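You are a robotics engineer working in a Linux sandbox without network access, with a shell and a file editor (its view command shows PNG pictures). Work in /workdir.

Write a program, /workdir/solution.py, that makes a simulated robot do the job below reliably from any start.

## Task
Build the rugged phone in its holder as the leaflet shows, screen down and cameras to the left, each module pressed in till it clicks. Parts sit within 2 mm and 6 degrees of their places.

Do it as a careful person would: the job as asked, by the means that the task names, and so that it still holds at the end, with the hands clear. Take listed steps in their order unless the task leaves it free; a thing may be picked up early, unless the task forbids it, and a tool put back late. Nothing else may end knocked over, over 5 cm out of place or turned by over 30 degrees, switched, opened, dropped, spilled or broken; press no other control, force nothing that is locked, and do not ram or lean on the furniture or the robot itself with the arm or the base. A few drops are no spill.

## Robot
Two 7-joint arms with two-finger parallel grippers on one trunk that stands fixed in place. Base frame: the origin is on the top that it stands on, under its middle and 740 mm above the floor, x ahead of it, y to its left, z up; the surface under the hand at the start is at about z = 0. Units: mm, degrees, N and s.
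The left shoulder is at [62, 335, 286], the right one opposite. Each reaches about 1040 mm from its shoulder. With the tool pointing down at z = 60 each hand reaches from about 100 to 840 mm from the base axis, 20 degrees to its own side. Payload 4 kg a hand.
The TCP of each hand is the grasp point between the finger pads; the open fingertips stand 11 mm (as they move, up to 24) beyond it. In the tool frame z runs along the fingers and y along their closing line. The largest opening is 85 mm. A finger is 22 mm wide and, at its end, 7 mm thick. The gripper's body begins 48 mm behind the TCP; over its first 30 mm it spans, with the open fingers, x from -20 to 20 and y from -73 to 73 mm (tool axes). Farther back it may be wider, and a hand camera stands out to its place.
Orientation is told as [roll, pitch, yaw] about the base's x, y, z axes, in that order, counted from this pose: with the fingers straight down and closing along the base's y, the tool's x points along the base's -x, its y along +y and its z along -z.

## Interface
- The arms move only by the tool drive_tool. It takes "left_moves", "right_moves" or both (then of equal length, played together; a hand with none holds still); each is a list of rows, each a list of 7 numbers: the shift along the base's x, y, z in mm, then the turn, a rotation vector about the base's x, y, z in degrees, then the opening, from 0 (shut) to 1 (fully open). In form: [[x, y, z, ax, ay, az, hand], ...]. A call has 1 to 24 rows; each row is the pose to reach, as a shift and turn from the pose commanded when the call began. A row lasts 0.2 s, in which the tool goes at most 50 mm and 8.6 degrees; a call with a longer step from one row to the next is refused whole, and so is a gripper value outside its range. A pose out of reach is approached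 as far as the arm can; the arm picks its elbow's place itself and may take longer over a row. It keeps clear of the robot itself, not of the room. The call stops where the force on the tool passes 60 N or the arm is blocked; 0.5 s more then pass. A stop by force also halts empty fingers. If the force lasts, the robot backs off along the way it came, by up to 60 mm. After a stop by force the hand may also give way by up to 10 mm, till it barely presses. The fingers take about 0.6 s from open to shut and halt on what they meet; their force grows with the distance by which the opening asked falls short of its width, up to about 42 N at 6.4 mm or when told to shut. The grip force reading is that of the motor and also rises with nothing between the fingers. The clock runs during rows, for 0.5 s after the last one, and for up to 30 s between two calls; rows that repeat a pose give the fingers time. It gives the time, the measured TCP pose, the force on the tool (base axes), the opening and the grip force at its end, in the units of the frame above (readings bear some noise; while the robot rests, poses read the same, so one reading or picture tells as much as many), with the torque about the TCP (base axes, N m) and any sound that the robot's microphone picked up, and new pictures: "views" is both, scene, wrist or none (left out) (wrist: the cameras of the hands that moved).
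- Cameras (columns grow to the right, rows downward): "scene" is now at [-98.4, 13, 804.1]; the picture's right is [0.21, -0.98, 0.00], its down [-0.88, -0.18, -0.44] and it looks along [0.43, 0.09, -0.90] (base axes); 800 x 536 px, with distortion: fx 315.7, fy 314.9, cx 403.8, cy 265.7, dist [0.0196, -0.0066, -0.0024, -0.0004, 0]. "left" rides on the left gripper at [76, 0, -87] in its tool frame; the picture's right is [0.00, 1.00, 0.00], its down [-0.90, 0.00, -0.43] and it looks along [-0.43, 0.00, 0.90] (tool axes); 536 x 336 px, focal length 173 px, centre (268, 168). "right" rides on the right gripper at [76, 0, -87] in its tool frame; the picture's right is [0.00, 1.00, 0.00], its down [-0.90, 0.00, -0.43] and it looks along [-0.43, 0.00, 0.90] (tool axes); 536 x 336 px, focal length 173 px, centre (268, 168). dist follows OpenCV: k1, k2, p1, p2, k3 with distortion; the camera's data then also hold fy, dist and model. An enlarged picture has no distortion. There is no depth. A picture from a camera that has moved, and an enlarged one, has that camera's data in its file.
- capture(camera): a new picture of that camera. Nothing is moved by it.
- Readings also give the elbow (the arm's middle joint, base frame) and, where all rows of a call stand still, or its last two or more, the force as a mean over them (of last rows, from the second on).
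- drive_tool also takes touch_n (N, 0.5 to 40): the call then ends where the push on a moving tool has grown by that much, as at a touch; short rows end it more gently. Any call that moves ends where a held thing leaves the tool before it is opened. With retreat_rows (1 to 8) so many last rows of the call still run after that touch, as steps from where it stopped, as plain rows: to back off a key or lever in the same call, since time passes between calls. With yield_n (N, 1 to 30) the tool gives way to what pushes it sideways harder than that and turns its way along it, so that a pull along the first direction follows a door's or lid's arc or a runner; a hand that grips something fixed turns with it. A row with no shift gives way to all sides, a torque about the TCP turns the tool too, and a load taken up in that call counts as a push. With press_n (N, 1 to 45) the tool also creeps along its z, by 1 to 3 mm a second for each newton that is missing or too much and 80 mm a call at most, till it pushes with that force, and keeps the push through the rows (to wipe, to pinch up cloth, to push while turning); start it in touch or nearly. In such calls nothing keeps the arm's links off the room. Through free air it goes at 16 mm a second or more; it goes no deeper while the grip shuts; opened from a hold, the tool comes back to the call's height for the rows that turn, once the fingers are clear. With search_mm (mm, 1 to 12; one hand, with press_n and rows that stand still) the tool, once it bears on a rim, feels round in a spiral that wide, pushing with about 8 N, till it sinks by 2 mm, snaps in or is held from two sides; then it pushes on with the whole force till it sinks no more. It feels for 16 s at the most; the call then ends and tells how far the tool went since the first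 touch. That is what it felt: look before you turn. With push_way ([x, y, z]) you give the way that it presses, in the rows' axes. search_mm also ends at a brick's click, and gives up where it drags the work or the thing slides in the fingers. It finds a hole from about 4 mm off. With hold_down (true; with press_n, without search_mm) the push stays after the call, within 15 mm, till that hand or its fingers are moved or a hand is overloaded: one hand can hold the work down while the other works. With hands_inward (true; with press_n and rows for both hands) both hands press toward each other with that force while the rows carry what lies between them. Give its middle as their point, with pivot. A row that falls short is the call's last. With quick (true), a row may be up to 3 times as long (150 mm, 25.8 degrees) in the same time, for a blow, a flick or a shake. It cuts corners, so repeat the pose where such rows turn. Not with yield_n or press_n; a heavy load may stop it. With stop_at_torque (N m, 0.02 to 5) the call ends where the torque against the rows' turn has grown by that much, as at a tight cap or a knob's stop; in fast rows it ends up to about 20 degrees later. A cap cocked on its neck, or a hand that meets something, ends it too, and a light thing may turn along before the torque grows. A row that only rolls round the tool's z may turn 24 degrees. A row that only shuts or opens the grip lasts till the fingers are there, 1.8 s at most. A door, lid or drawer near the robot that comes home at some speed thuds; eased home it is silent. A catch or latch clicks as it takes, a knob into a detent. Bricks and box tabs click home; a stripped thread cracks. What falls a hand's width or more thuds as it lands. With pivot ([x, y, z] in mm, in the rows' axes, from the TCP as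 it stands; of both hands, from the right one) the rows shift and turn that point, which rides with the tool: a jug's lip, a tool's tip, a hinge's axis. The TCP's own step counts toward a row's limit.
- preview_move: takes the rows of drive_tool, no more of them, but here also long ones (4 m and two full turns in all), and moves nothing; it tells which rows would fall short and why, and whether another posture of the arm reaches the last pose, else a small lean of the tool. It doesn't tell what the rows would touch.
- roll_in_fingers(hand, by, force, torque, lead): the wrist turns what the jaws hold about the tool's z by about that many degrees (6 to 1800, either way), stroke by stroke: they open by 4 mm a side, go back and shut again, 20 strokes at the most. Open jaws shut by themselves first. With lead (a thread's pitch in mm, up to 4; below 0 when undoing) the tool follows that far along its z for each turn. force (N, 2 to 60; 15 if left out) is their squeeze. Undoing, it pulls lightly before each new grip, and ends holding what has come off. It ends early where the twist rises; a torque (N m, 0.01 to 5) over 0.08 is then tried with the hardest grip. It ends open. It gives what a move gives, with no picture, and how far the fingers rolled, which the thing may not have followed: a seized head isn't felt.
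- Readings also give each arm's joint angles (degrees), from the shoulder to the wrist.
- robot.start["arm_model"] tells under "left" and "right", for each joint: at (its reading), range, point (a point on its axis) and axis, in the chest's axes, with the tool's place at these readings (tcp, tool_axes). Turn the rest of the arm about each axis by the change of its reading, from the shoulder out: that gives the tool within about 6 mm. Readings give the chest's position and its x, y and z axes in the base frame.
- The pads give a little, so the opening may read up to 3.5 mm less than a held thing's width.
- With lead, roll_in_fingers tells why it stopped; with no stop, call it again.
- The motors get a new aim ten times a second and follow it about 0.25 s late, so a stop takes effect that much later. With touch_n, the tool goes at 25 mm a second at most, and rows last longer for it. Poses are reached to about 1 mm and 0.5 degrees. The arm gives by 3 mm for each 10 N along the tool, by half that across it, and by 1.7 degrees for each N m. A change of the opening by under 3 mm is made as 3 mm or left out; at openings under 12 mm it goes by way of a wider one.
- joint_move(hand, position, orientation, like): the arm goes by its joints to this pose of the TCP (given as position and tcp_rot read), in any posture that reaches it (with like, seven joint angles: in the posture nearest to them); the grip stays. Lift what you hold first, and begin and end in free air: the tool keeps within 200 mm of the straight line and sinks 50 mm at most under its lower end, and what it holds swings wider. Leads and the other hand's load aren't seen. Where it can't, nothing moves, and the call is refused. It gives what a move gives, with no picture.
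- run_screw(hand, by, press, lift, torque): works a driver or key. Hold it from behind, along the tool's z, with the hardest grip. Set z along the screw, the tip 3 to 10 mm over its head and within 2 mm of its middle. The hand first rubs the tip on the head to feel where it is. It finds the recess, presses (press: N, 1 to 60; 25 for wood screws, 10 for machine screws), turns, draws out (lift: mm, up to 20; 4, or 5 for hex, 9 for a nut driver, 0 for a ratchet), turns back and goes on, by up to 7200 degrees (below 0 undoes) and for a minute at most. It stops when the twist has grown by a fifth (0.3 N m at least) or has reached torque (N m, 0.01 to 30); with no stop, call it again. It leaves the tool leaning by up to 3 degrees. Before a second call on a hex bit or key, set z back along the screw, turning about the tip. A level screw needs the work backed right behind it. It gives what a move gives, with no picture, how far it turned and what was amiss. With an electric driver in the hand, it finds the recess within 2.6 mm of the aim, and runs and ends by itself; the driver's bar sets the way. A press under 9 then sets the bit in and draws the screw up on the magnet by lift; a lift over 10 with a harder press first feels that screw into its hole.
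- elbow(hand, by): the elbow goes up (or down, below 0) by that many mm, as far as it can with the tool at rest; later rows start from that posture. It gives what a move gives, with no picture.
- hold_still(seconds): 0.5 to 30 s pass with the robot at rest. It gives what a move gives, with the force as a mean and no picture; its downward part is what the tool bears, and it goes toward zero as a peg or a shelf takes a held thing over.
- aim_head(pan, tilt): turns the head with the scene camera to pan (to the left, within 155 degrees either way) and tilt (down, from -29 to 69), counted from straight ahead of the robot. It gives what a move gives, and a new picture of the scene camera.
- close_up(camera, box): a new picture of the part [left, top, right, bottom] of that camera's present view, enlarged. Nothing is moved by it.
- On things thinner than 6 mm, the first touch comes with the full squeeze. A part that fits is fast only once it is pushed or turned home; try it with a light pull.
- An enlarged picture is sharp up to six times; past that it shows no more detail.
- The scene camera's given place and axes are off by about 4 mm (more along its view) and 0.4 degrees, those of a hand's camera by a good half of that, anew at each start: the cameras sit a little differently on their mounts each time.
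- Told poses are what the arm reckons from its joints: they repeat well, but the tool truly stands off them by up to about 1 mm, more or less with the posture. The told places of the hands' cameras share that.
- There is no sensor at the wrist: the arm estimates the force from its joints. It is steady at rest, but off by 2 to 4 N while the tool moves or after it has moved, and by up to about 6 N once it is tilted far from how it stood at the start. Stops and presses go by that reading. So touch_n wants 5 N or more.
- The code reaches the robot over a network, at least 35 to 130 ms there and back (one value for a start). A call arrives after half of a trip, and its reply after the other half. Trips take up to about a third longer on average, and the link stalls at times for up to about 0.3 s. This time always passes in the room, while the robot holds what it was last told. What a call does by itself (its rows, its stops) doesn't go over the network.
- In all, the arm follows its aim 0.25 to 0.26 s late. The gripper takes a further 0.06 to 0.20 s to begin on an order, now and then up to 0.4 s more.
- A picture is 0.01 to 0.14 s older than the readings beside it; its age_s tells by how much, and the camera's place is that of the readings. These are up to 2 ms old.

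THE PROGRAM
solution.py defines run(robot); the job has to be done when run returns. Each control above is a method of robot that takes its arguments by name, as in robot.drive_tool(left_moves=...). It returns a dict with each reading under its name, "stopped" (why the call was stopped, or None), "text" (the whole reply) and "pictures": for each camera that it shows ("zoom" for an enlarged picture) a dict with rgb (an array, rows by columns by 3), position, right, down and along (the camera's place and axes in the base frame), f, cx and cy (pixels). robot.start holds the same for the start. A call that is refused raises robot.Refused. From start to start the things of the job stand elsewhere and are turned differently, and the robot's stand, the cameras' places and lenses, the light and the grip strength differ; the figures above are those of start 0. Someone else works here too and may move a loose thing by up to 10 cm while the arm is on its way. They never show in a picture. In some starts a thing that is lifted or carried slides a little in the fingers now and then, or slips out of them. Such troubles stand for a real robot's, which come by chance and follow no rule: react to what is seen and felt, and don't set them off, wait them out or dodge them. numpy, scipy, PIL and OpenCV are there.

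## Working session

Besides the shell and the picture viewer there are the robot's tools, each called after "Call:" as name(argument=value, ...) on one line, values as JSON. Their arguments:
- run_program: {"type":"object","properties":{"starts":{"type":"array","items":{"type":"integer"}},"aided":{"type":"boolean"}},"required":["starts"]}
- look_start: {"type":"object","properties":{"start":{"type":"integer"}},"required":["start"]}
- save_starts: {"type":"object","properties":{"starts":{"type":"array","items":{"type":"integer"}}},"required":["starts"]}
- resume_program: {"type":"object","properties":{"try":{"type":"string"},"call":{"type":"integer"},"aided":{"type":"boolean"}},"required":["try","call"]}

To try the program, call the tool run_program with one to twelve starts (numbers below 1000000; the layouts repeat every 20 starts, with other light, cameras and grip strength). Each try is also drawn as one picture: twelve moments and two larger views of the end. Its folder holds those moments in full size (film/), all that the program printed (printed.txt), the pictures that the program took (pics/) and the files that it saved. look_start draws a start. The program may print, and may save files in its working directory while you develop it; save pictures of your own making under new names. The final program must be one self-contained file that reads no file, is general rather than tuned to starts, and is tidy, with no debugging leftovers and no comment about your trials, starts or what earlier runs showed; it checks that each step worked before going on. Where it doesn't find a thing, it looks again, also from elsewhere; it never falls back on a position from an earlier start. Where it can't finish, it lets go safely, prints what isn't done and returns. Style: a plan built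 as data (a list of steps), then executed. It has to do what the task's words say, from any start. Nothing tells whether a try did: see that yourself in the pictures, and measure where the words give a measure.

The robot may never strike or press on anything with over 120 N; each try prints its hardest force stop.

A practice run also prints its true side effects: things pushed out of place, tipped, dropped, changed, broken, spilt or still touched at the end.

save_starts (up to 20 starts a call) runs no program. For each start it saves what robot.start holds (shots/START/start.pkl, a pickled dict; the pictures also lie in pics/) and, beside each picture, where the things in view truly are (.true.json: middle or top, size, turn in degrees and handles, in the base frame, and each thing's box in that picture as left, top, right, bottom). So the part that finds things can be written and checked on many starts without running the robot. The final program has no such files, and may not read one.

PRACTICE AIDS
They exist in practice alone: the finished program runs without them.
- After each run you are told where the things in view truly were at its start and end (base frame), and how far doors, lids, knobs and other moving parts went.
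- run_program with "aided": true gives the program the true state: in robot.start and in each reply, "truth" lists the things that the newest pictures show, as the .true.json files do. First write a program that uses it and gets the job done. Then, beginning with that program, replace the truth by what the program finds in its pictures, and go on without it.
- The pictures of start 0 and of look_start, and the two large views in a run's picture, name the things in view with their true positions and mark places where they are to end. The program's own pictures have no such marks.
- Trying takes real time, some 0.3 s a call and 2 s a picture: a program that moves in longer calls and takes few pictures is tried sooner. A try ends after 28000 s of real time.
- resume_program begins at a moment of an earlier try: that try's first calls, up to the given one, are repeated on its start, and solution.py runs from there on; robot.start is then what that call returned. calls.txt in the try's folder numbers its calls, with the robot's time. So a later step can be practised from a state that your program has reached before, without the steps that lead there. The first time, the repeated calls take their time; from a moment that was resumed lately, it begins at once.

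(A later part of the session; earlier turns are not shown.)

```bash
cd /workdir && sed -n 331,720p src/7_job.py
```

```text
        height = max(guess.p[2] + max(0, grasp.hold.bite - 7), around - 10) + HOVER
        self.bring(arm, self.vantage(arm, at_height(guess, height + 8) @ tool, guess.p), grasp.hold.width + 10)
        views = [arm.look(step.model.corners(guess, 14))]
        turns = np.linspace(-10, 10, 5) * min(1, 30 / model.radius)
        found = search(model, views, guess, 14, turns, model.grain)
        if found[0][0] < 0.7:
            found += search_aslant(model, views, guess, 14, turns)
        score, pose = best_first(found)[0]
        self.log("first", step, arm, views, pose, score, model=model)
        if score < 0.35:
            raise Missing("it is not where it was seen")
        arm.go(arm.within_reach(Pose.level(*pose.p[:2], height, pose.yaw) @ tool))
        views.append(arm.look(step.model.corners(pose, 14)))
        lie, merit, pose = self.best_lie(step, lie, pose, views)
        self.log("second", step, arm, views, pose, merit, step.lies.index(lie) if lie.tumbled else 0, model=lie.model)
        if merit < LIKELY:
            raise Missing("what lies there is something else")
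        if not lie.tumbled and merit < SURE and self.sunk(lie.model, pose) > 2.8:
            raise Missing("what lies there is part of something else")
        return lie, self.grounded(step, lie, pose, views[1]), views[1]

    def grounded(self, step, lie, pose, view):
        """A measured pose, made exact where the part lies flat on something known."""
        model, stand = lie.model, self.stands.get(step.part)
        if not lie.tumbled and stand is not None and np.linalg.norm((stand.p - pose.p)[:2]) < 6 and pose.tilt < 5:
            if abs(pose.p[2] - stand.p[2]) < 4:
                self.stands[step.part] = levelled(pose, (0, 0, model.level), view, stand.p[2])
                return self.stands[step.part]
            del self.stands[step.part]
        if np.radians(pose.tilt) * model.radius > 0.8:
            return pose
        heights = self.relief(pose.p).under(pose.apply(model.footprint()))
        foot = heights[np.abs(heights - pose.p[2]).argmin()]
        flat = -2 < foot - pose.p[2] < (5 if lie.tumbled else 2)
        return levelled(pose, (0, 0, model.level), view, foot if flat else pose.p[2])

    def sight_phone(self, step, grasp):
        """Measures the phone with two looks, in the posture in which the part will be set down."""
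        arm, phone = grasp.arm, Model(self.built)
        tool = up(self.seat_of(step), HOVER) @ grasp.usual
        outline = self.phone.apply([(80 * i, 35 * j, z) for i in SIGNS for j in SIGNS for z in (0, 14)])
        self.bring(arm, self.vantage(arm, tool, self.seat_of(step).p), FULL_OPENING)
        views = [arm.look(outline)]
        arm.go(arm.within_reach(tool))
        views.append(arm.look(outline))
        pose = self.phone
        if step is PLAN[0]:
            found = search(MODELS["holder"], views[:1], up(pose, -BED_HEIGHT), 12, np.linspace(-4, 4, 9), 1)
            pose = up(found[0][1], BED_HEIGHT)
        pose, _ = fit_level(phone, pose, views[0], 3, (1, 1, 0.6, 0.3, 0.3, 1))
        pose, support = fit_height(phone, pose, views, 2, (1, 1, 1, 0.3, 0.3, 1))
        self.log("phone", step, arm, views, pose, support, model=phone)
        if support < DOUBTFUL:
            raise Trouble("the phone does not look as it should")
        self.phone = levelled(pose, step.seat, views[0], BED_HEIGHT)

    def log(self, *args, **more):
        pass


# ---------------------------------------------------------------- fitting a part

ATTEMPTS, NUDGES = 14, 3
LEAST_BITE = 1.5
STROKES = ((4.5, 10), (4.5, 11), (6, 13), (8, 16), (11, 20))     # of the fingers' middle, from the part's middle
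RELEASE_HEIGHT, PROUD = 1.5, 1.0
ON_SEAT, ASKEW, NEAR_SEAT = 1.3, 3.5, 5.0
PRESS_DEPTHS = (3, 6, 9, 12, 15, 18, 21, 24, 27)
PRESS_LIMIT = 47.0


class Fitting:
    """The work on one step of the plan."""

    def __init__(self, table, step):
        self.table, self.step = table, step
        self.lie, self.guess = step.lies[0], table.places.pop(step.part, None)
        self.last_seen = self.sightings = None
        self.grasp = self.sighted = self.held = None
        self.failed, self.nudges = [], 0

    @property
    def arm(self):
        return self.grasp.arm

    @property
    def model(self):
        return self.lie.model

    @property
    def seat(self):
        return self.table.seat_of(self.step)

    def carry_out(self):
        for _ in range(ATTEMPTS):
            try:
                self.free_hand()
                part = self.find()
                if not self.lie.tumbled:
                    return self.fit(part)
                self.guess = None
                self.turn_over(part)
            except Missing:
                raise
            except Trouble as trouble:
                print(f"{self.step.title}: {trouble}")
        self.free_hand()
        raise Trouble("it could not be fitted")

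    def find(self):
        """The pose of the part, wherever it has got to."""
        while True:
            if self.guess is None:
                self.sightings = self.sightings or self.table.sightings(self.step, self.last_seen)
                self.lie, self.guess = next(self.sightings, (None, None))
                if self.guess is None:
                    raise Missing("it is not to be seen")
            try:
                with self.blaming_the_grasp():
                    return self.locate()
            except Missing as trouble:
                print(f"{self.step.title}: {trouble}")
                self.guess = None

    def fit(self, part):
        if self.model.gap(part, self.seat) > NEAR_SEAT or part.tilt > 15 or self.nudges >= NUDGES:
            self.nudges = 0
            with self.blaming_the_grasp():
                self.pick(part)
                self.place()
            part = self.look_at_seat()
        while self.model.gap(part, self.seat) > ON_SEAT or abs(wrap(part.yaw - self.seat.yaw)) > ASKEW:
            if self.nudges >= NUDGES:
                raise Trouble("it lies beside its seat")
            self.nudge(part)
            part = self.look_at_seat()
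        self.press()
        self.table.built += moved(self.model.faces, self.step.seat)

    def turn_over(self, part):
        """Gives a tumbled part a quarter turn on free ground, by laying the hand back with it."""
        arm = self.arm
        with self.blaming_the_grasp():
            self.pick(part)
            laid_back = self.table.laid_back_pose(arm, self.model, part.p)
            self.carry_over(tool_pose(laid_back.p, yaw_and_lean(laid_back)[0]) @ self.held)
            load = np.vstack([self.model.corners(self.held), finger_soles(arm.opening, arm.opening + 5)])
            release = up(laid_back, RELEASE_HEIGHT - self.table.relief(laid_back.p).clearance(laid_back.apply(load)))
            arm.go(arm.within_reach(up(release, 14)))
            arm.go(arm.within_reach(release), touch_n=12)
        self.table.log("turned", self.step, arm, extra=(arm.pose @ self.held @ self.lie.own, self.grasp.pitch, arm.pose))
        self.let_go(arm.pose @ self.held)
        self.guess = None

    @contextmanager
    def blaming_the_grasp(self):
        """Makes another grasp likelier next time, unless the part was missing or has only slipped."""
        try:
            yield
        except Trouble as trouble:
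            if not isinstance(trouble, Missing) and (self.held is None or self.arm.holds(self.grasp.hold.width)):
                self.failed.append(self.grasp)
            raise

    def locate(self):
        """Chooses a grasp, and measures the phone and the part with the hand turned that way."""
        table, step = self.table, self.step
        part, sure_of_top, self.guess = table.like_phone(self.model, self.guess), False, None
        self.grasp = table.best_grasp(step, self.lie, part, self.failed, self.sighted)
        for _ in range(5):
            way, expected = self.grasp.way, self.lie
            if way != self.sighted and not expected.tumbled:
                table.sight_phone(step, self.grasp)
                self.sighted = way
            self.lie, part, view = table.inspect(step, expected, self.grasp, part)
            if self.lie is not expected:
                part = table.like_phone(self.model, part)
            elif expected.may_face_away and not sure_of_top:
                sure_of_top = True
                top = fit_level(step.model, part @ expected.own, view, 0.9, (1, 1, 1, 3, 3, 3))[1]
                table.log("top", step, self.arm, [view], part @ expected.own, top)
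                if top < CLEAR:
                    part, way = part @ Pose.level(0, 0, 0, 180), None
            self.guess, self.last_seen = part, part.p
            self.grasp = table.best_grasp(step, self.lie, part, self.failed, way)
            if self.grasp.way == way:
                return part
        raise Trouble("there is no clear way to take it")

    # ---- from where it lies to its seat

    def pick(self, part):
        """Grips the part. The fingers close the last bit gently, or they may ride up over a thin one."""
        arm, hold, opening = self.arm, self.grasp.hold, self.grasp.opening
        hemmed_in = self.grasp.bite < LEAST_BITE and self.model.gap(part, self.seat) > NEAR_SEAT
        hard_to_take = len(self.failed) % 3 == 2 and part is not self.table.stands.get(self.step.part)
        if hemmed_in or hard_to_take:
            self.draw_clear(part)
            raise Trouble("it had to be drawn into the open")
        tool = part @ self.grasp.tool
        room = self.table.relief(part.p).clearance(tool.apply(finger_soles(hold.width, opening)))
        tool = up(tool, max(0, 1.3 - room))
        above = tool.shifted(part.R[:, 2] * (self.model.top + 5))
        arm.go(arm.within_reach(at_height(above, max(above.p[2], arm.aim.p[2]))), opening)
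        arm.go(arm.within_reach(above))
        arm.go(tool, touch_n=12)
        arm.settle(tool)
        if np.linalg.norm(arm.pose.p - tool.p) > 2:
            raise Trouble("the hand does not get down to it")
        if opening > hold.width + NEARLY_SHUT + 3:
            arm.set_opening(hold.width + NEARLY_SHUT)
        if room < 1.3:
            arm.rest_on_ground(3.2)
        arm.set_opening(hold.width - SQUEEZE)
        self.table.log("gripped", self.step, arm, extra=(part.inverse() @ arm.pose, hold.closing, self.grasp.pitch, opening))
        if not arm.holds(hold.width):
            raise Trouble("the fingers missed it")
        held = arm.pose.inverse() @ part
        roll = np.degrees(np.arcsin(held.R[1, 2]))
        self.held, self.sightings = Pose(held.p, turn((-roll, 0, 0)) @ held.R), None

    def stroke(self, start, end, depth):
        """Takes the part along under a light touch of the shut fingertips."""
        arm = self.arm
        arm.go(arm.within_reach(up(start, 12)), 0)
        arm.go(up(start, -depth), stride=4)
        arm.go(up(end, -depth), stride=0.8)
        arm.go(arm.within_reach(up(end, 12)), stride=5)

    def draw_clear(self, part):
        """Strokes the part away from what hems it in. On the table it follows only about half of each stroke."""
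        arm, bearing = self.arm, self.table.way_out(self.model, part)
        way, top = turn((0, 0, bearing))[:, 0], part.apply((0, 0, self.model.top))
        tools = [tool_pose(top + (0, 0, tip_reach(0)), bearing + 90 * side) for side in SIGNS]
        tool = arm.within_reach(min(tools, key=lambda pose: self.table.awkwardness(arm, pose)))
        self.table.bring(arm, up(tool, 30), 0)
        self.table.log("drag", self.step, arm, extra=(bearing, self.grasp.bite, tool))
        for start, end in STROKES:
            self.stroke(tool.shifted(start * way), tool.shifted(end * way), 1.5)
        self.guess = part.shifted(0.5 * STROKES[-1][1] * way)

    def carry_over(self, place):
        self.arm.follow(self.table.low_path(self.arm, self.model, self.held, place))

    def look_in_hand(self):
        """Measures the part between the fingers. Returns how far it has moved there."""
        arm, before = self.arm, self.held
        if not arm.holds(self.grasp.hold.width):
            raise Trouble("it slipped out of the fingers")
        view = arm.look(self.model.corners(arm.pose @ before, 10))
        held, support = fit_in_hand(self.model, before, view, self.grasp.pinch)
        self.table.log("in hand", self.step, arm, [view], view.tool @ held, support, before.inverse() @ held)
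        if support < DOUBTFUL:
            raise Trouble("it cannot be made out between the fingers")
        self.held = held
        return np.linalg.norm(self.model.corners(held) - self.model.corners(before), axis=1).mean()

    def over(self, place, height):
        """The tool's pose for holding the part over a place."""
        return self.arm.within_reach(up(place, height) @ self.held.inverse())

    def lowest_over(self, place):
        """The lowest pose over a place at which the fingers can open."""
        width = self.grasp.hold.width
        soles = self.over(place, 0).apply(finger_soles(width, width + 5))
        return self.over(place, max(RELEASE_HEIGHT, 0.4 - self.table.relief(place.p).clearance(soles)))

    def place(self):
        """Takes the part over its seat, sees how it sits in the fingers, and lets go just above the seat."""
        arm = self.arm
        self.carry_over(self.seat)
        self.look_in_hand()
        for _ in range(4):
            release = self.lowest_over(self.seat)
            arm.go(at_height(release, max(arm.aim.p[2], release.p[2] + 5)), stride=10)
            arm.go(up(release, 5), stride=8)
            arm.go(release, stride=2.5)
            arm.settle(release)
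            self.table.log("down", self.step, arm, extra=(release.inverse() @ arm.pose, release.p[2] - self.over(self.seat, 0).p[2]))
            if self.look_in_hand() < 0.7:
                break
            arm.go(up(arm.aim, 6))
        self.let_go(self.seat)

    def let_go(self, place):
        self.arm.set_opening(self.grasp.hold.width + 5)
        self.held, self.guess, self.last_seen = None, place, place.p
        self.arm.go(self.arm.within_reach(up(self.arm.aim, HOVER - 2)), stride=8)

    def set_down(self, place):
        """Brings the held part down on a place, and tells whether that worked."""
        try:
            if np.linalg.norm(((self.arm.pose @ self.held).p - place.p)[:2]) > CARRY_STRIDE:
                self.carry_over(place)
            self.arm.go(self.lowest_over(place), touch_n=10)
            return True
        except Trouble as trouble:
            print(f"{self.step.title}: {trouble}")
            return False

    def free_hand(self):
        """After a trouble, sets down what is still held and lifts the hand clear."""
        if self.grasp is None:
            return
        arm = self.arm
        if self.held is not None:
            part = arm.pose @ self.held
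            below = np.r_[part.p[:2], self.table.relief(part.p).under(part.apply(self.model.footprint())).max()]
            for spot in (self.table.free_spots(arm, self.model, part.p)[0][0], below):
                if arm.holds(self.grasp.hold.width) and self.set_down(Pose.level(*spot, part.yaw)):
                    break
            if arm.holds(self.grasp.hold.width):
                return self.let_go(arm.pose @ self.held)
        if self.held is not None:
            self.held, self.guess, self.last_seen = None, None, (arm.pose @ self.held).p
        if arm.opening_aim > 0:
            arm.set_opening(max(arm.opening, self.grasp.hold.width + 3.5))
        arm.go(arm.within_reach(at_height(arm.aim, max(arm.aim.p[2], 85))), stride=10)

    # ---- on the seat

    def look_at_seat(self):
        """The pose of the part on its seat, or on the rim round it."""
        model, middle = self.model, (0, 0, self.model.level)
        view = self.arm.look(model.corners(self.seat, 6))
        resting = up(self.seat, PROUD if self.step.clicks else 0)
        pose, support = fit_level(model, resting, view, 4.5, (1, 1, 0.4, 2, 2, 3))
        pose = slid_to_height(pose, middle, view, resting.p[2] + model.level)
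        self.table.log("seated", self.step, self.arm, [view], pose, support, self.seat.inverse() @ pose)
        if merit_of(model, pose, [view], support) < DOUBTFUL or model.gap(pose, self.seat) > NEAR_SEAT:
            raise Trouble("it has not landed on its seat")
        return pose

    def touching(self, part):
        """The tool with its shut fingertips on the point that is pressed."""
        poses = [Pose.level(*part.p, part.yaw) @ self.step.touch.tool(flip) for flip in (0, 180)]
        return self.arm.within_reach(min(poses, key=lambda pose: self.table.awkwardness(self.arm, pose)
                                         - 10 * pose.R[:, 0] @ self.arm.aim.R[:, 0]))

    def nudge(self, part):
        """Drags the part from the rim onto its seat."""
        arm, start = self.arm, self.touching(part)
        end = at_height(self.seat, part.p[2]) @ Pose.level(*part.p, part.yaw).inverse() @ start
        self.nudges += 1
        self.stroke(start, end, 2.5)
        arm.go(arm.within_reach(up(end, HOVER)), 30)

    def press(self):
        """Presses the part with the shut fingertips, harder and harder, till it clicks."""
        arm, touch = self.arm, self.touching(self.seat)
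        arm.go(arm.within_reach(up(touch, 12)), 0)
        arm.go(up(touch, 3))
        rest, last = arm.push, not self.step.clicks
        for depth in PRESS_DEPTHS[0 if self.step.clicks else 1:]:
            arm.drive([up(touch, -depth)] * 2)
            self.table.log("press", self.step, arm, extra=(touch.inverse() @ arm.pose, arm.push - rest))
            if last or arm.push - rest > PRESS_LIMIT:
                break
            last = arm.clicked
        arm.go(arm.within_reach(up(touch, 12)), stride=5)
        if self.step.clicks and not arm.clicked:
            self.nudges += 1
            raise Trouble("it did not click")


def run(robot):
    arms, to_do = [Arm(robot, side) for side in ("left", "right")], list(PLAN)
    table = Table(arms)
    try:
        for arm in arms:
            arm.park()
            arm.calibrate()
        table.find_holder()
        table.survey(PLAN)
        while to_do:
            for arm in arms:
                arm.clicked = False
            Fitting(table, to_do[0]).carry_out()
            to_do.pop(0)
    except Trouble as trouble:
        print(f"Stopped at the {to_do[0].title}: {trouble}. Not fitted:", ", ".join(step.title for step in to_do))
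    for arm in arms:
        with suppress(Trouble):
            arm.park()
```

```bash
cd /workdir && cat src/9_debug.py mk.sh; cat dev/ev.py; cat dev/full.py; cat dev/lib.py; ls dev exp runs | head -150
```

```text
# ---- DEBUG
from dataclasses import astuple as _astuple
import pickle, time as _time, traceback as _tb
np.set_printoptions(precision=2, suppress=True, linewidth=200)
_F=open('log.txt','w'); _T0=_time.time(); _PRESS=[]; _CALLS=[0]
def _p(*a):
    if _PRESS: _F.write('\n'); _PRESS.clear()
    _F.write(' '.join(map(str,a))+'\n'); _F.flush()
_print=print
def print(*a): _p('PRINT',*a)
def _pack(v): return dict(png=cv2.imencode('.png',v.rgb)[1],f=v.f,cx=v.centre[0],cy=v.centre[1],p=v.camera.p,R=v.camera.R,blinds=[(b.p,b.R,h) for b,h in v.blinds])
def _s(x):
    if isinstance(x,Pose):
        r=turn_vector(x.R); return '[%.2f %.2f %.2f | %.1f %.1f %.1f]'%(*x.p,*r) if np.linalg.norm(r)<90 else '[%.2f %.2f %.2f | t%.1f]'%(*x.p,180-x.tilt)
    if isinstance(x,tuple): return ' '.join(map(_s,x))
    if isinstance(x,float): return '%.2f'%x
    return str(x)
def _log(self,tag,step,arm,views=(),pose=None,support=None,extra=None,model=None):
    r=arm.reading
    if tag=='press':
        _F.write(('%s press [%.1f %.1f] '%(step.part,*extra[0].p[:2]) if _PRESS[-1:]!=[step.part] else '')+'%.1f:%.0f%s '%(extra[0].p[2],extra[1],r.get('heard') or '')); _PRESS.append(step.part); return
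    _p(f"{r['time_s']:.0f}",step.part,tag,arm.side[0],
       '' if pose is None else '(%.1f %.1f %.2f y%.1f t%.1f) s=%.2f'%(*pose.p,pose.yaw,pose.tilt,support),'' if extra is None else _s(extra),
       '' if views else 'w%.1f g%.0f F%s'%(arm.opening,r[arm.side+'_finger_force'],np.round(r[arm.side+'_wrist_force']).astype(int)))
    if views:
        with open('views.pkl','ab') as f:
            pickle.dump(dict(t=r['time_s'],tag=tag,part=step.part,side=arm.side,views=[_pack(v) for v in views],p=pose.p,R=pose.R,support=support,tool=(views[-1].tool.p,views[-1].tool.R),opening=arm.opening,faces=[_astuple(x) for x in (model or step.model).faces],edges=(model or step.model).edges),f)
Table.log=_log
_survey=Table.survey
def _survey2(self,*a):
    _survey(self,*a)
    _p('survey',round(_time.time()-_T0),'phone',_s(self.phone),len(self.mats),len(self.places),{n:(*np.round(p.p[:2]).astype(int).tolist(),round(p.yaw)) for n,p in self.places.items()})
Table.survey=_survey2
_hits=Table.hits
def _hits2(self,models,areas,foot,**k):
    if not models: return []
    out=_hits(self,models,areas,foot,**k); K=list(models); lost=isinstance(K[0],Lie)
    if areas is not _LAST[0]:
        with open('scans.pkl','ab') as f: pickle.dump(dict(t=self.arms[0].reading['time_s'],foot=foot,areas=[([_pack(v) for v in V],c,r) for V,c,r in areas]),f)
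        _LAST[0]=areas; _LAST[1]+=1
    if lost: _p('HITS',_LAST[1]-1,[(K.index(n),*np.round(p.p).astype(int).tolist(),round(p.yaw),round(p.tilt),round(c,2)) for c,n,p in out[:4]])
    return out
_LAST=[None,0]
Table.hits=_hits2
_P=lambda x:(x.p,x.R)
_init=Fitting.__init__
def _init2(self,table,step):
    pickle.dump(dict(call=_CALLS[0],phone=_P(table.phone),places={n:_P(x) for n,x in table.places.items()},stands={n:_P(x) for n,x in table.stands.items()},
        mats=[(_P(p),_astuple(f)) for p,f in table.mats],start={k:v for k,v in table.arms[0].robot.start.items()},
        arms=[dict(aim=_P(a.aim),mount=_P(a.mount),opening_aim=a.opening_aim,told={k:_P(v) for k,v in a.told_mounts.items()},parked=a.parked,reading={k:v for k,v in a.reading.items() if k!='pictures'}) for a in table.arms]),open(f'state_{step.part}.pkl','wb'))
    _p('==',step.part,'call',_CALLS[0],'real',round(_time.time()-_T0))
    _init(self,table,step)
Fitting.__init__=_init2
RESUME=None; GUESS=None; VERBOSE=(); ONLY=None
_run=run
def run(robot):
    state=None
    if RESUME:
        state=pickle.load(open(RESUME[0],'rb')); _CALLS[0]=state['call']
        k=[s.part for s in PLAN].index(RESUME[1]); done=[s.part for s in PLAN[:k]]
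        def restore(self,*a):
            Arm.park=_park; Table.survey=_survey2; self.built=moved(FACES["holder"],(0,0,-BED_HEIGHT))
            self.phone=Pose(*state['phone']); self.places={n:Pose(*x) for n,x in state['places'].items()}; self.stands={n:Pose(*x) for n,x in state['stands'].items()}
            self.mats=[(Pose(*p),Face(*f)) for p,f in state['mats']]
            for a,d in zip(self.arms,state['arms']):
                a.aim=Pose(*d['aim']); a.mount=Pose(*d['mount']); a.opening_aim=d['opening_aim']; a.told_mounts={k:Pose(*v) for k,v in d['told'].items()}; a.parked=PARKING_RADIUS if d['parked'] else None; a.reading=d['reading']
            for s in PLAN[:k]: self.built+=moved(s.model.faces,s.seat)
            if GUESS:
                self.places[RESUME[1]]=Pose.level(*GUESS)
                for a in self.arms:
                    a.reading=robot.start; a.aim=a.pose; a.opening_aim=a.opening; a.parked=None
        Table.survey=restore; _park=Arm.park; Table.find_holder=Arm.park=Arm.calibrate=lambda self:None
        _co=Fitting.carry_out
        Fitting.__init__=lambda self,table,step: setattr(self,'step',step) if step.part in done else _init2(self,table,step)
        Fitting.carry_out=lambda self: None if self.step.part in done else _co(self)
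    class Spy:
        start=state['start'] if state else robot.start
        def __getattr__(self,k):
            v=getattr(robot,k)
            if k=='Refused' or not callable(v): return v
            def call(**a):
                _CALLS[0]+=1
                try: r=v(**a)
                except robot.Refused as e:
                    _p('REFUSED',k,str(e)[:200]); raise
                names=[f.name for f in _tb.extract_stack()]
                if k=='preview_move': return r
                if k=='drive_tool' and set(VERBOSE)&set(names):
                    h='left' if 'left_moves' in a else 'right'; _p('   V',_CALLS[0],names[-4:-2],np.round(a[h+'_moves'][-1],2)[[0,1,2,6]],np.array(r[h+'_position']),'w',r[h+'_opening'],'g',r[h+'_finger_force'],'F',r[h+'_wrist_force'])
                if r.get('stopped') or 'reach' in r['text'] or 'short' in r['text']: _p('STOPPED',r.get('time_s'),k,names[-6:-1],str(r['stopped'])[:70] if r['stopped'] else r['text'].split('\n')[-1][:200],[np.round(r[h+'_position']) for h in('left','right') if r[h+'_position'][2]<300])
                if r.get('heard') and (r['heard']!='snap' or 'press' not in names): _p('HEARD',r['heard'],'call',_CALLS[0],names[-5:-1])
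                return r
            return call
    if ONLY:
        _i3=Fitting.__init__; names=[s.part for s in PLAN]
        def _i4(self,table,step):
            if names.index(step.part)>names.index(ONLY): raise Trouble('enough')
            _i3(self,table,step)
        Fitting.__init__=_i4
    _run(Spy()); _p('END real',round(_time.time()-_T0))
#!/bin/bash
# mk.sh [RUN PART]
cd /workdir; cat src/[0-9]_*.py > solution.py
if [ -n "$1" ]; then d=$(ls -d /workdir/runs/$1*|head -1); echo "RESUME=('$d/state_$2.pkl','$2')" >> solution.py; grep "^== $2 " $d/log.txt; fi
cd /tmp; python -c "import sys; sys.path.insert(0,'/workdir'); import solution"
"""ev.py RUNPREFIX [part]: compact story of each step that had a trouble"""
import sys,glob,re
want=sys.argv[2:] 
for d in sorted(glob.glob(f'/workdir/runs/{sys.argv[1]}*')):
    T=open(d+'/log.txt').read(); blocks=T.split('\n== ')[1:]
    print('##',d.split('/')[-1],len(blocks),'steps',T.strip().split('\n')[-1][:40])
    for b in blocks:
        L=b.split('\n'); part=L[0].split()[0]
        if want:
            if part in want: print('\n'.join(l.split(' Not fitted')[0].replace("'",'')[:170] for l in L if not l.startswith('survey')))
            continue
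        if not any(l.startswith(('PRINT','STOPPED','REFUSED','HEARD')) for l in L): continue
        out=[]
        for l in L[1:]:
            w=l.split()
            if not w: continue
            if w[0]=='DROP': out.append('DROP'+l[l.index('uv')+2:].replace('.','').replace('  ',' '))
            elif w[0]=='PRINT':
                m=l.split(': ',1)[1].split(' Not fitted')[0]
                if 'purpose' not in m: out.append('SLIP' if 'left the tool' in m else ('STOP:' if 'Stopped' in l else '!')+m[-28:])
            elif w[0]=='survey': out.append('survey')
            elif w[0] in('HEARD','REFUSED'): out.append(' '.join(w[:2]))
            elif w[0]=='HITS': out.append('H')
            elif len(w)>2 and w[2]=='second': out.append('L%s z%.0f %s %s'%(w[10],float(w[6]),w[8][:-3],w[9][2:]))
            elif len(w)>2 and w[2]=='top': out.append('top'+w[9][3:])
            elif len(w)>2 and w[2] in('turned','gripped'): out.append(w[2][:4])
            elif len(w)>1 and w[1]=='press': out.append('snap' if 'snap' in l else 'press')
        k=next((i for i,o in enumerate(out) if o[0] in 'D!S'),0)
        s=' '.join(out[k:])
        for a,b in (('!lies there is something else','?'),('!re is part of something else','?p'),('!it is not where it was seen','?n'),('grip turn','TURN'),('grip snap','OK'),(' H ',' '),(' H ',' ')): s=s.replace(a,b)
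        s=re.sub(r' t[0-2] ',' ',s).replace(' 0.',' .')
        W=int(__import__('os').environ.get('W',230))
        print('  ',part,':',s if len(s)<W+40 else s[:W]+' ... '+s[-30:])
import glob,pickle,sys,time
for _f in sorted(glob.glob('/workdir/src/[0-7]_*.py')): exec(compile(open(_f).read(),_f,'exec'))
from vis import save,mont
np.set_printoptions(precision=2, suppress=True, linewidth=170)
def unpack2(d): return View(dict(d,rgb=cv2.imdecode(d['png'],1)),Pose(d['p'],d['R']),None,[(Pose(p,R),h) for p,R,h in d['blinds']])
def records(run,name='views.pkl'):
    path=glob.glob(f'/workdir/runs/{run}*/{name}')[0]; out=[]
    with open(path,'rb') as f:
        while True:
            try: out.append(pickle.load(f))
            except EOFError: return out
def load(run,part):
    state=pickle.load(open(glob.glob(f'/workdir/runs/{run}*/state_{part}.pkl')[0],'rb'))
    class R: start=state['start']
    t=Table([Arm(R,h) for h in('left','right')])
    t.phone=Pose(*state['phone']); t.places={n:Pose(*x) for n,x in state['places'].items()}; t.stands={n:Pose(*x) for n,x in state['stands'].items()}
    t.mats=[(Pose(*p),Face(*f)) for p,f in state['mats']]
    k=[s.part for s in PLAN].index(part); t.built=moved(FACES['holder'],(0,0,-BED_HEIGHT))
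    for s in PLAN[:k]: t.built+=moved(s.model.faces,s.seat)
    t.places.pop(part,None)
    return t,PLAN[k]
import glob,pickle,sys
for _f in sorted(glob.glob('/workdir/src/[0-4]_*.py')): exec(compile(open(_f).read(),_f,'exec'))
from vis import save,mont
np.set_printoptions(precision=2, suppress=True, linewidth=170)
def toldcam(p): return Pose(p['position'],np.c_[p['right'],p['down'],p['along']])
def toolof(p): return Pose(p['tcp'],p['R'])
def overlay(v,P,scale=1,col=(255,0,255)):
    im=cv2.resize(v.rgb,None,fx=scale,fy=scale,interpolation=cv2.INTER_CUBIC)
    for q in v.project(P)*scale:
        if abs(q).max()<5000: cv2.circle(im,(int((q[0]-.5)*16),int((q[1]-.5)*16)),14,col,-1,cv2.LINE_AA,4)
    return im
def mounts(S):
    M={}
    for h in('left','right'):
        F=S['fingers_'+h]; told=toolof(F[0]).inverse()@toldcam(F[0])
        V=[View(p,told) for p in F]
        M[h],sup=calibrate_mount(V,[p['w'] for p in F])
        d=told.inverse()@M[h]
        print(h,'told',told.p,'fit',M[h].p,turn_vector(d.R),sup)
    return M
def unpack(d): return View(d,Pose(d['p'],d['R']),None,[(Pose(p,R),h) for p,R,h in d['blinds']])
def unpack2(d): return View(dict(d,rgb=cv2.imdecode(d['png'],1)),Pose(d['p'],d['R']),None,[(Pose(p,R),h) for p,R,h in d['blinds']])
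def records(run,name='views.pkl'):
    path=glob.glob(f'/workdir/runs/{run}*/{name}')[0]; out=[]
    with open(path,'rb') as f:
        while True:
            try: out.append(pickle.load(f))
            except EOFError: return out
def crop(v,im,P,scale,m=14):
    q=v.project(P)*scale; lo=np.clip(q.min(0)-m*scale,0,None).astype(int); hi=(q.max(0)+m*scale).astype(int)
    return im[lo[1]:hi[1],lo[0]:hi[0]]
dev:
b2.py
b3.py
base.py
bundle.py
det.py
ev.py
f1.py
f2.py
f3.py
f4.py
f5.py
f6.py
fit.py
full.py
layouts.py
lib.py
m1.py
m2.py
m3.py
m4.py
m5.py
o1.py
plansim.py
rect.py
routes.py
s1.py
s2.py
s3.py
s4.py
s5.py
s6.py
s7.py
s8.py
scanshow.py
show.py
sum.py
t1.py
t2.py
t3.py
t4.py
vis.py
y1.py

exp:
drop.py
grip1.py
grip2.py
grips.py
tumble.py

runs:
002_start0
003_start0
004_start0
005_start0
006_start15
007_start15
008_start0
008_start1
008_start12
008_start14
008_start17
008_start18
008_start3
008_start5
008_start7
008_start9
009_start15
010_start15
011_start0
011_start15
011_start3
012_start15
013_start15
014_start15
015_start15
016_start15
017_start0
017_start1
017_start3
017_start9
018_start0
019_start0
020_start0
021_start0
022_start0
022_start1
022_start3
022_start9
023_start22
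023_start24
023_start25
023_start26
023_start27
023_start28
023_start30
023_start31
023_start32
023_start33
023_start34
023_start37
024_start34
025_start34
026_start25
027_start25
028_start27
028_start30
029_start1
029_start26
029_start30
029_start4
031_start11
031_start13
031_start2
031_start5
031_start6
031_start8
032_start11
033_start11
034_start11
035_start40
035_start41
035_start42
035_start43
035_start44
035_start45
035_start46
035_start47
035_start48
035_start49
035_start50
035_start51
036_start48
037_start46
037_start48
038_start52
038_start53
038_start54
038_start55
038_start56
038_start57
038_start58
038_start59
038_start60
038_start61
038_start62
038_start63
```

```bash
cd /workdir && cp -r src src_ctx8 && W=400 python dev/ev.py 038; cat dev/show.py; cat dev/y1.py; df -h /workdir | tail -1
```

```text
## 038_start52 20 steps END real 1273
## 038_start53 20 steps END real 1303
   cell : !it did not click L0 z28 .64 snap
   window : SLIP L0 z5 .86 OK
## 038_start54 20 steps END real 1275
   cell : SLIP L0 z3 t6 .78 OK
## 038_start55 20 steps END real 1255
## 038_start56 20 steps END real 1286
   card : REFUSED joint_move L0 z13 .96 OK
   cell : !it did not click L0 z28 t3 .65 snap
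## 038_start57 20 steps END real 1295
   card : ! finish a move: out of reach ! finish a move: out of reach L0 z13 .93 OK
## 038_start58 20 steps END real 1222
   speaker : ! finish a move: out of reach ! finish a move: out of reach ! finish a move: out of reach L0 z7 t25 .78 OK
## 038_start59 20 steps END real 1994
   charge : !it did not click L0 z24 .77 press !it did not click L0 z25 .77 snap
   large : SLIP L0 z6 .82 OK
   cell : ?n survey L0 z13 .76 OK
   grip : ?p survey L0 z11 t5 .81 OK
   window : SLIP ?n L2 z43 .30 ? ?n L1 z33 .46 ? L1 z5 t4 .45 ? ?n survey L1 z6 .30 ? L2 z43 .31 ? L2 z-11 t7 .14 ? L1 z5 .26 ? L2 z37 t3 .23 ? L1 z40 .23 ? L1 z36 t9 .48 ? L1 z34 .35 ? ?n survey ?n ?n ?n STOP:it is not to be seen.
## 038_start60 20 steps END real 1233
## 038_start61 20 steps END real 1211
## 038_start62 20 steps END real 1189
## 038_start63 7 steps END real 1171
   charge : ? survey L5 z15 .34 ? L4 z11 .24 ? REFUSED joint_move ! finish a move: out of reach L2 z31 .28 ? survey L5 z11 t5 .36 ? L5 z36 .23 ? ?n ! finish a move: out of reach STOP:it is not to be seen.
from lib import *
run=sys.argv[1]; ims=[];names=[]
R=records(run); S=int(sys.argv[2])
for spec in sys.argv[3:]:
    part,tag,*opt=spec.split(':')
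    for r in R:
        if part in(r['part'],'*') and r['tag'].startswith(tag):
            m=Model([Face(*f) for f in r['faces']],360,r.get('edges')); pose=Pose(r['p'],r['R'])
            for v in map(unpack2,r['views'][-1:] if 'l' in opt else r['views']):
                try: P=pose.apply(visible_edges(m,pose,v)[0])
                except Trouble: P=pose.apply(m.edges[0])
                im=overlay(v,P if 'n' not in opt else P[:0],2)
                if 'f' not in opt: im=crop(v,im,m.corners(pose),2,22)
                k=S/max(im.shape[:2]); ims.append(cv2.resize(im,None,fx=k,fy=k,interpolation=cv2.INTER_AREA if k<1 else cv2.INTER_CUBIC)); names.append(f"{r['part']} {r['tag']} {r['support']:.2f}")
ims,names=ims[:int(__import__('os').environ.get('N',12))],names
mont(ims,min(len(ims),max(1,1500//S)),'../pics/a.png',names)
from lib import *
R=pickle.load(open('/tmp/seated.pkl','rb')); ims=[];names=[]
for r in R:
    m=MODELS[r['part']]
    if m.symmetry==1 or m.size>25: continue
    v=unpack2(r['views'][0]); pose=Pose(r['p'],r['R']); res=[]
    for y in (0,-6,6,-13,13,-21,21):
        p,s=fit(m,pose@Pose.level(0,0,0,y),[v],(1,1,0.4,2,2,4))
        res.append((merit_of(m,p,[v],s),s,wrap(p.yaw-pose.yaw),p))
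    b=max(res,key=lambda x:x[0])
    if abs(b[2])>1.2 or (r['part']=='small' and r['run'][-2:] in('52','45')):
        print(r['run'][-2:],r['part'],'%.1f'%pose.yaw,' '.join('%.1f:%.2f/%.2f'%(x[2],x[0],x[1]) for x in res))
        for p in (pose,b[3]):
            im=crop(v,overlay(v,p.apply(m.edges[0]),3),m.corners(pose),3,14); im=np.clip((im/255.)**.6*300,0,255).astype(np.uint8); s=240/max(im.shape[:2]); ims.append(cv2.resize(im,None,fx=s,fy=s,interpolation=cv2.INTER_AREA)); names.append(r['run'][-2:])
mont(ims[:18],6,'../pics/a.png',names)
/dev/vda        252G  5.5G   76G   7% /
```

```bash
cd /workdir && python dev/ev.py 038_start53 cell; python dev/ev.py 038_start56 cell; python dev/ev.py 038_start57 card
```

```text
## 038_start53 20 steps END real 1303
cell call 518 real 859
767 cell phone l (372.8 -20.4 20.03 y-90.2 t0.6) s=0.80  
773 cell first l (261.8 -211.3 13.00 y-130.2 t0.0) s=0.60  
775 cell second l (261.2 -211.6 13.50 y-128.7 t0.9) s=0.75 0 
790 cell gripped l  [0.07 -0.27 23.60 | t0.1] v 0 58 w48.0 g18 F[-2  2  0]
796 cell in hand l (372.6 -38.2 38.85 y-90.2 t0.7) s=0.80 [-0.66 -0.22 -0.01 | 0.3 -0.6 0.2] 
802 cell down l  [0.09 -0.01 -0.40 | -0.2 0.0 0.0] 1.50 w48.0 g17 F[0 2 1]
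802 cell in hand l (372.5 -39.0 25.71 y-90.4 t0.6) s=0.87 [0.28 0.02 0.00 | -0.3 0.4 -0.1] 
805 cell seated l (372.8 -38.8 25.00 y-90.4 t0.5) s=0.83 [0.51 0.02 1.00 | 0.4 -0.4 -0.2] 
cell press [0.6 -1.0] -1.5:9 -1.3:13 -0.9:18snap -0.8:24 
HEARD pop call 560 [press, go, follow, drive]
PRINT cell: it did not click
817 cell first l (372.8 -38.8 26.00 y-90.2 t0.0) s=0.61  
819 cell second l (372.7 -40.6 27.71 y-90.1 t2.6) s=0.64 0 
829 cell seated l (372.9 -38.2 25.00 y-89.9 t0.7) s=0.74 [-0.13 0.07 1.00 | 0.6 -0.3 0.4] 
cell press [0.9 -0.5] -1.5:8 -1.3:14 -0.3:18snap -0.2:24 
## 038_start56 20 steps END real 1286
cell call 494 real 845
751 cell phone l (373.3 29.5 20.26 y-90.0 t0.4) s=0.79  
757 cell first l (323.8 -164.0 13.00 y-111.8 t0.0) s=0.56  
759 cell second l (323.5 -164.7 13.26 y-110.0 t0.5) s=0.73 0 
772 cell gripped l  [0.01 -0.17 23.10 | t0.1] v 0 58 w48.1 g16 F[-1  0  0]
779 cell in hand l (373.8 12.5 39.28 y-90.3 t1.1) s=0.76 [-0.31 -0.21 0.01 | 0.2 1.1 -0.1] 
785 cell down l  [-0.05 -0.27 -0.01 | -0.1 0.0 0.2] 1.50 w48.1 g16 F[0 0 0]
785 cell in hand l (373.7 11.5 25.66 y-90.2 t0.6) s=0.77 [-0.03 -0.01 -0.00 | -0.1 -0.6 0.1] 
788 cell seated l (373.5 11.5 25.00 y-90.4 t0.1) s=0.73 [0.12 0.15 1.00 | 0.0 0.1 -0.4] 
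cell press [0.7 -0.3] -1.6:8 -1.2:13snap -1.0:21 
HEARD pop call 533 [press, go, follow, drive]
PRINT cell: it did not click
799 cell first l (373.4 12.4 26.00 y-90.0 t0.0) s=0.61  
801 cell second l (373.5 11.1 27.55 y-90.0 t3.2) s=0.65 0 
cell press [0.1 -0.8] -1.6:9 -0.5:13snap -0.4:19 
## 038_start57 20 steps END real 1295
card call 304 real 624
483 card phone r (373.5 130.2 20.54 y-89.8 t0.6) s=0.78  
490 card first r (191.5 362.2 13.00 y-100.5 t0.0) s=0.92  
491 card second r (191.3 362.4 13.99 y-100.5 t0.5) s=0.96 0 
502 card gripped r  [0.30 1.54 24.60 | t8.0] u 8 24 w14.0 g18 F[-3 -1 -1]
STOPPED 503.7 drive_tool [fit, place, carry_over, follow, drive] head pan, tilt: [14.8, 61.8] [array([194., 358.,  48.])]
PRINT card module: the right arm did not finish a move: out of reach
STOPPED 505.2 drive_tool [free_hand, set_down, carry_over, follow, drive] head pan, tilt: [14.8, 61.8] [array([194., 357.,  56.])]
PRINT card module: the right arm did not finish a move: out of reach
524 card phone r (373.3 130.0 20.37 y-89.9 t0.2) s=0.83  
531 card first r (192.8 357.4 14.20 y-100.5 t0.0) s=0.93  
533 card second r (192.2 358.1 13.10 y-100.6 t0.3) s=0.93 0 
544 card gripped r  [0.03 1.40 25.00 | t7.9] u -8 24 w14.0 g18 F[-3  1 -2]
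551 card in hand r (355.9 160.5 39.39 y-90.7 t0.5) s=0.94 [0.13 -0.23 0.01 | 0.4 -0.1 -0.8] 
556 card down r  [-0.11 0.32 -0.04 | -0.1 -0.1 -0.1] 2.47 w14.0 g18 F[-2  0  0]
556 card in hand r (355.9 161.4 28.50 y-90.0 t0.7) s=0.96 [-0.02 -0.05 -0.02 | -0.5 0.3 -0.2] 
560 card seated r (356.3 161.5 27.00 y-89.4 t1.0) s=0.96 [-0.10 0.08 1.00 | 0.2 1.0 0.5] 
card press [0.4 -0.5] -0.2:6 0.0:10 0.2:15 0.4:20 0.6:25 1.6:27snap 1.7:32 
```

```bash
cd /workdir && ls runs/038_start53; sed -n 552,564p runs/038_start53/calls.txt | cut -c1-400; grep -l "HEARD pop" runs/*/log.txt; grep -B3 -A1 "HEARD pop" runs/*/log.txt | cut -c1-220 | head -60
```

```text
calls.txt
film
film.png
log.txt
pics
printed.txt
scans.pkl
solution.py
state_antenna.pkl
state_board.pkl
state_card.pkl
state_cell.pkl
state_charge.pkl
state_coil.pkl
state_cover.pkl
state_earpiece.pkl
state_frame.pkl
state_grip.pkl
state_large.pkl
state_link.pkl
state_medium.pkl
state_motor.pkl
state_reader.pkl
state_ribbon.pkl
state_shield.pkl
state_small.pkl
state_speaker.pkl
state_window.pkl
views.pkl
552 804.7 s drive_tool
553 804.8 s close_up
554 805.9 s drive_tool
555 806.9 s drive_tool
556 807.8 s drive_tool
557 808.8 s drive_tool
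558 809.8 s drive_tool
559 810.8 s drive_tool
560 812.5 s drive_tool
561 813.7 s drive_tool
562 815.0 s drive_tool
563 816.6 s drive_tool
564 816.7 s close_up
runs/009_start15/log.txt
runs/029_start4/log.txt
runs/038_start53/log.txt
runs/038_start56/log.txt
runs/009_start15/log.txt-207/209 board press r  [1.29 1.03 -0.85 | -0.0 0.3 0.2] 5.60 w0.0 g30 F[-2.1 -0.3  6.6]  
runs/009_start15/log.txt-208/210 board press r  [1.39 1.03 -0.75 | -0.0 0.3 0.2] 11.40 w0.0 g30 F[-3.3 -1.9 12.4]  
runs/009_start15/log.txt-209/212 board press r  [1.09 1.03 -0.05 | -0.0 0.3 0.1] 16.50 w0.0 g30 F[-4.3 -3.8 17.5] snap 
runs/009_start15/log.txt:HEARD pop
runs/009_start15/log.txt-221/223 speaker first l (352.7 166.5 14.03 y-92.5 t1.1) s=1.00 0.89  
--
runs/029_start4/log.txt-1230 cell in hand l (373.3 11.8 28.90 y-90.2 t0.1) s=0.81 [-0.05 -0.02 0.00 | -0.0 0.1 -0.1] 
runs/029_start4/log.txt-1233 cell seated l (372.9 11.5 25.00 y-90.4 t1.1) s=0.77 [0.23 -0.45 1.00 | 1.1 -0.1 -0.3] 
runs/029_start4/log.txt-cell press [0.7 -0.3] -1.7:9 -0.9:14snap -0.6:21 
runs/029_start4/log.txt:HEARD pop call 772 ['press', 'go', 'follow', 'drive']
runs/029_start4/log.txt-PRINT cell: it did not click
--
runs/038_start53/log.txt-802 cell in hand l (372.5 -39.0 25.71 y-90.4 t0.6) s=0.87 [0.28 0.02 0.00 | -0.3 0.4 -0.1] 
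runs/038_start53/log.txt-805 cell seated l (372.8 -38.8 25.00 y-90.4 t0.5) s=0.83 [0.51 0.02 1.00 | 0.4 -0.4 -0.2] 
runs/038_start53/log.txt-cell press [0.6 -1.0] -1.5:9 -1.3:13 -0.9:18snap -0.8:24 
runs/038_start53/log.txt:HEARD pop call 560 ['press', 'go', 'follow', 'drive']
runs/038_start53/log.txt-PRINT cell: it did not click
--
runs/038_start56/log.txt-785 cell in hand l (373.7 11.5 25.66 y-90.2 t0.6) s=0.77 [-0.03 -0.01 -0.00 | -0.1 -0.6 0.1] 
runs/038_start56/log.txt-788 cell seated l (373.5 11.5 25.00 y-90.4 t0.1) s=0.73 [0.12 0.15 1.00 | 0.0 0.1 -0.4] 
runs/038_start56/log.txt-cell press [0.7 -0.3] -1.6:8 -1.2:13snap -1.0:21 
runs/038_start56/log.txt:HEARD pop call 533 ['press', 'go', 'follow', 'drive']
runs/038_start56/log.txt-PRINT cell: it did not click
```

```bash
cd /workdir && grep -h "^cell press" runs/03[58]*/log.txt | cut -c1-200; python dev/ev.py 038_start59 charge; python dev/ev.py 038_start58 speaker
```

```text
cell press [0.4 -0.7] -1.1:8 0.1:12snap 0.2:18 
cell press [0.4 -0.7] -1.5:12 -0.3:17snap -0.1:22 
cell press [0.8 -0.6] -1.8:9 -0.6:12snap -0.5:19 
cell press [0.6 0.5] -1.9:9 -1.7:14 -1.5:17 -0.7:24snap -0.3:28 
cell press [0.9 -0.7] -1.9:9 -0.7:13snap -0.6:19 
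cell press [0.5 -0.4] -1.7:7 -1.5:12 -0.1:18snap 0.0:23 
cell press [0.4 -0.5] -2.1:10 -1.5:15 -0.5:20snap -0.4:25 
cell press [0.2 -0.8] -1.5:11 -0.3:15snap -0.2:21 
cell press [0.5 -0.7] -1.8:9 -1.5:15 -0.7:20snap -0.6:26 
cell press [0.5 0.5] -1.8:9 -1.3:15 -0.6:19snap -0.5:25 
cell press [0.7 -0.7] -1.7:9 -0.8:14snap -0.7:19 
cell press [0.9 -0.3] -1.4:8 -0.3:14snap -0.2:18 
cell press [0.8 -0.3] -1.9:11 -0.7:17snap -0.5:24 
cell press [0.6 -1.0] -1.5:9 -1.3:13 -0.9:18snap -0.8:24 
cell press [0.9 -0.5] -1.5:8 -1.3:14 -0.3:18snap -0.2:24 
cell press [-0.1 -0.3] -0.5:9snap -0.2:16 
cell press [0.2 0.5] -2.3:10 -2.0:15 -1.2:20snap -1.1:26 
cell press [0.7 -0.3] -1.6:8 -1.2:13snap -1.0:21 
cell press [0.1 -0.8] -1.6:9 -0.5:13snap -0.4:19 
cell press [0.1 -0.6] -1.7:11 -0.4:15snap -0.3:21 
cell press [0.5 -0.6] -1.2:12 -0.9:16 -0.2:22snap -0.1:29 
cell press [0.5 -0.7] -0.7:7snap -0.5:12 
cell press [0.8 -0.5] -1.6:7 -1.3:12 -0.2:17snap -0.1:23 
cell press [0.2 -0.2] -0.5:9snap -0.3:15 
cell press [0.8 -0.3] -1.3:8 -0.4:11snap -0.3:16 
## 038_start59 20 steps END real 1994
charge call 271 real 614
451 charge phone l (373.7 -20.1 20.30 y-90.0 t0.2) s=0.85  
458 charge first l (363.2 354.8 13.00 y-80.7 t0.0) s=0.83  
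460 charge second l (363.3 354.9 12.19 y-80.2 t0.7) s=0.84 0 
469 charge gripped l  [0.17 0.13 22.20 | t0.2] u 0 31 w21.1 g20 F[-1 -1  0]
481 charge in hand l (385.9 -78.1 41.28 y-89.8 t1.2) s=0.95 [0.09 -0.20 -0.00 | 0.5 1.1 -0.1] 
486 charge down l  [0.01 0.03 -0.32 | 0.2 0.2 -0.2] 4.39 w20.8 g20 F[-2  0  0]
486 charge in hand l (386.8 -78.3 28.81 y-89.8 t0.3) s=1.00 [-0.00 0.00 0.00 | -0.0 0.1 -0.0] 
490 charge seated l (386.6 -78.0 25.00 y-88.9 t0.5) s=0.93 [-0.59 0.07 1.00 | 0.5 0.2 1.1] 
charge press [0.7 0.6] -1.0:6 -0.8:11 -0.7:17 -0.6:21 -0.6:26 -0.5:32 -0.5:37 -0.4:42 -0.4:48 
PRINT charge board: it did not click
508 charge first l (386.1 -78.6 24.00 y-90.0 t0.0) s=0.79  
509 charge second l (386.4 -78.3 24.26 y-89.5 t0.6) s=0.77 0 
charge press [0.8 0.5] -1.1:8 -0.9:13 -0.8:16 -0.6:22 -0.6:27 -0.5:33 -0.4:38 -0.4:44 -0.3:49 
PRINT charge board: it did not click
528 charge first l (385.9 -78.8 24.25 y-89.5 t0.0) s=0.79  
529 charge second l (386.2 -78.7 24.83 y-89.7 t0.6) s=0.77 0 
charge press [0.7 0.7] -1.0:9 -0.8:15 -0.6:18 -0.5:25 -0.4:30 -0.3:36 -0.3:41 -0.2:47 0.4:49snap 
## 038_start58 20 steps END real 1222
speaker call 216 real 513
350 speaker phone r (373.3 179.6 20.60 y-90.3 t0.2) s=0.85  
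357 speaker first r (191.9 365.6 13.00 y-103.2 t0.0) s=0.88  
358 speaker second r (191.4 365.8 15.22 y-102.5 t1.6) s=0.93 0 
373 speaker gripped r  [-0.09 3.33 25.90 | t7.9] u 8 31 w20.8 g20 F[-1 -1  0]
STOPPED 374.9 drive_tool [fit, place, carry_over, follow, drive] head pan, tilt: [17.1, 60.1] [array([198., 346.,  47.])]
PRINT loudspeaker: the right arm did not finish a move: out of reach
STOPPED 376.3 drive_tool [free_hand, set_down, carry_over, follow, drive] head pan, tilt: [17.1, 60.1] [array([198., 347.,  56.])]
PRINT loudspeaker: the right arm did not finish a move: out of reach
STOPPED 377.1 drive_tool [free_hand, set_down, go, follow, drive] head pan, tilt: [17.1, 60.1] [array([197., 346.,  52.])]
PRINT loudspeaker: the right arm did not finish a move: out of reach
395 speaker phone r (373.2 179.7 20.45 y-90.3 t0.1) s=0.83  
402 speaker first r (192.0 341.8 7.13 y-96.4 t28.0) s=0.45  
404 speaker second r (192.6 339.9 7.33 y-96.7 t25.9) s=0.78 0 
427 speaker gripped r  [0.28 2.95 25.46 | t13.0] u -13 27 w20.8 g20 F[0 0 0]
434 speaker in hand r (359.6 120.7 35.87 y-90.3 t0.7) s=0.94 [0.39 -0.03 0.02 | -0.5 -0.4 0.3] 
446 speaker down r  [0.84 0.14 -0.52 | -0.1 0.1 0.1] 3.40 w20.8 g20 F[5 0 0]
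446 speaker in hand r (360.6 121.2 27.71 y-90.4 t0.3) s=0.95 [0.03 0.03 -0.00 | 0.0 -0.1 -0.0] 
449 speaker seated r (358.4 121.3 25.00 y-90.3 t0.6) s=0.89 [0.00 -1.28 1.00 | -0.6 -0.0 -0.1] 
speaker press [0.8 -0.8] -0.9:6 -0.8:11 -0.6:17 -0.5:22 -0.4:25 0.7:29snap 0.7:34 
```

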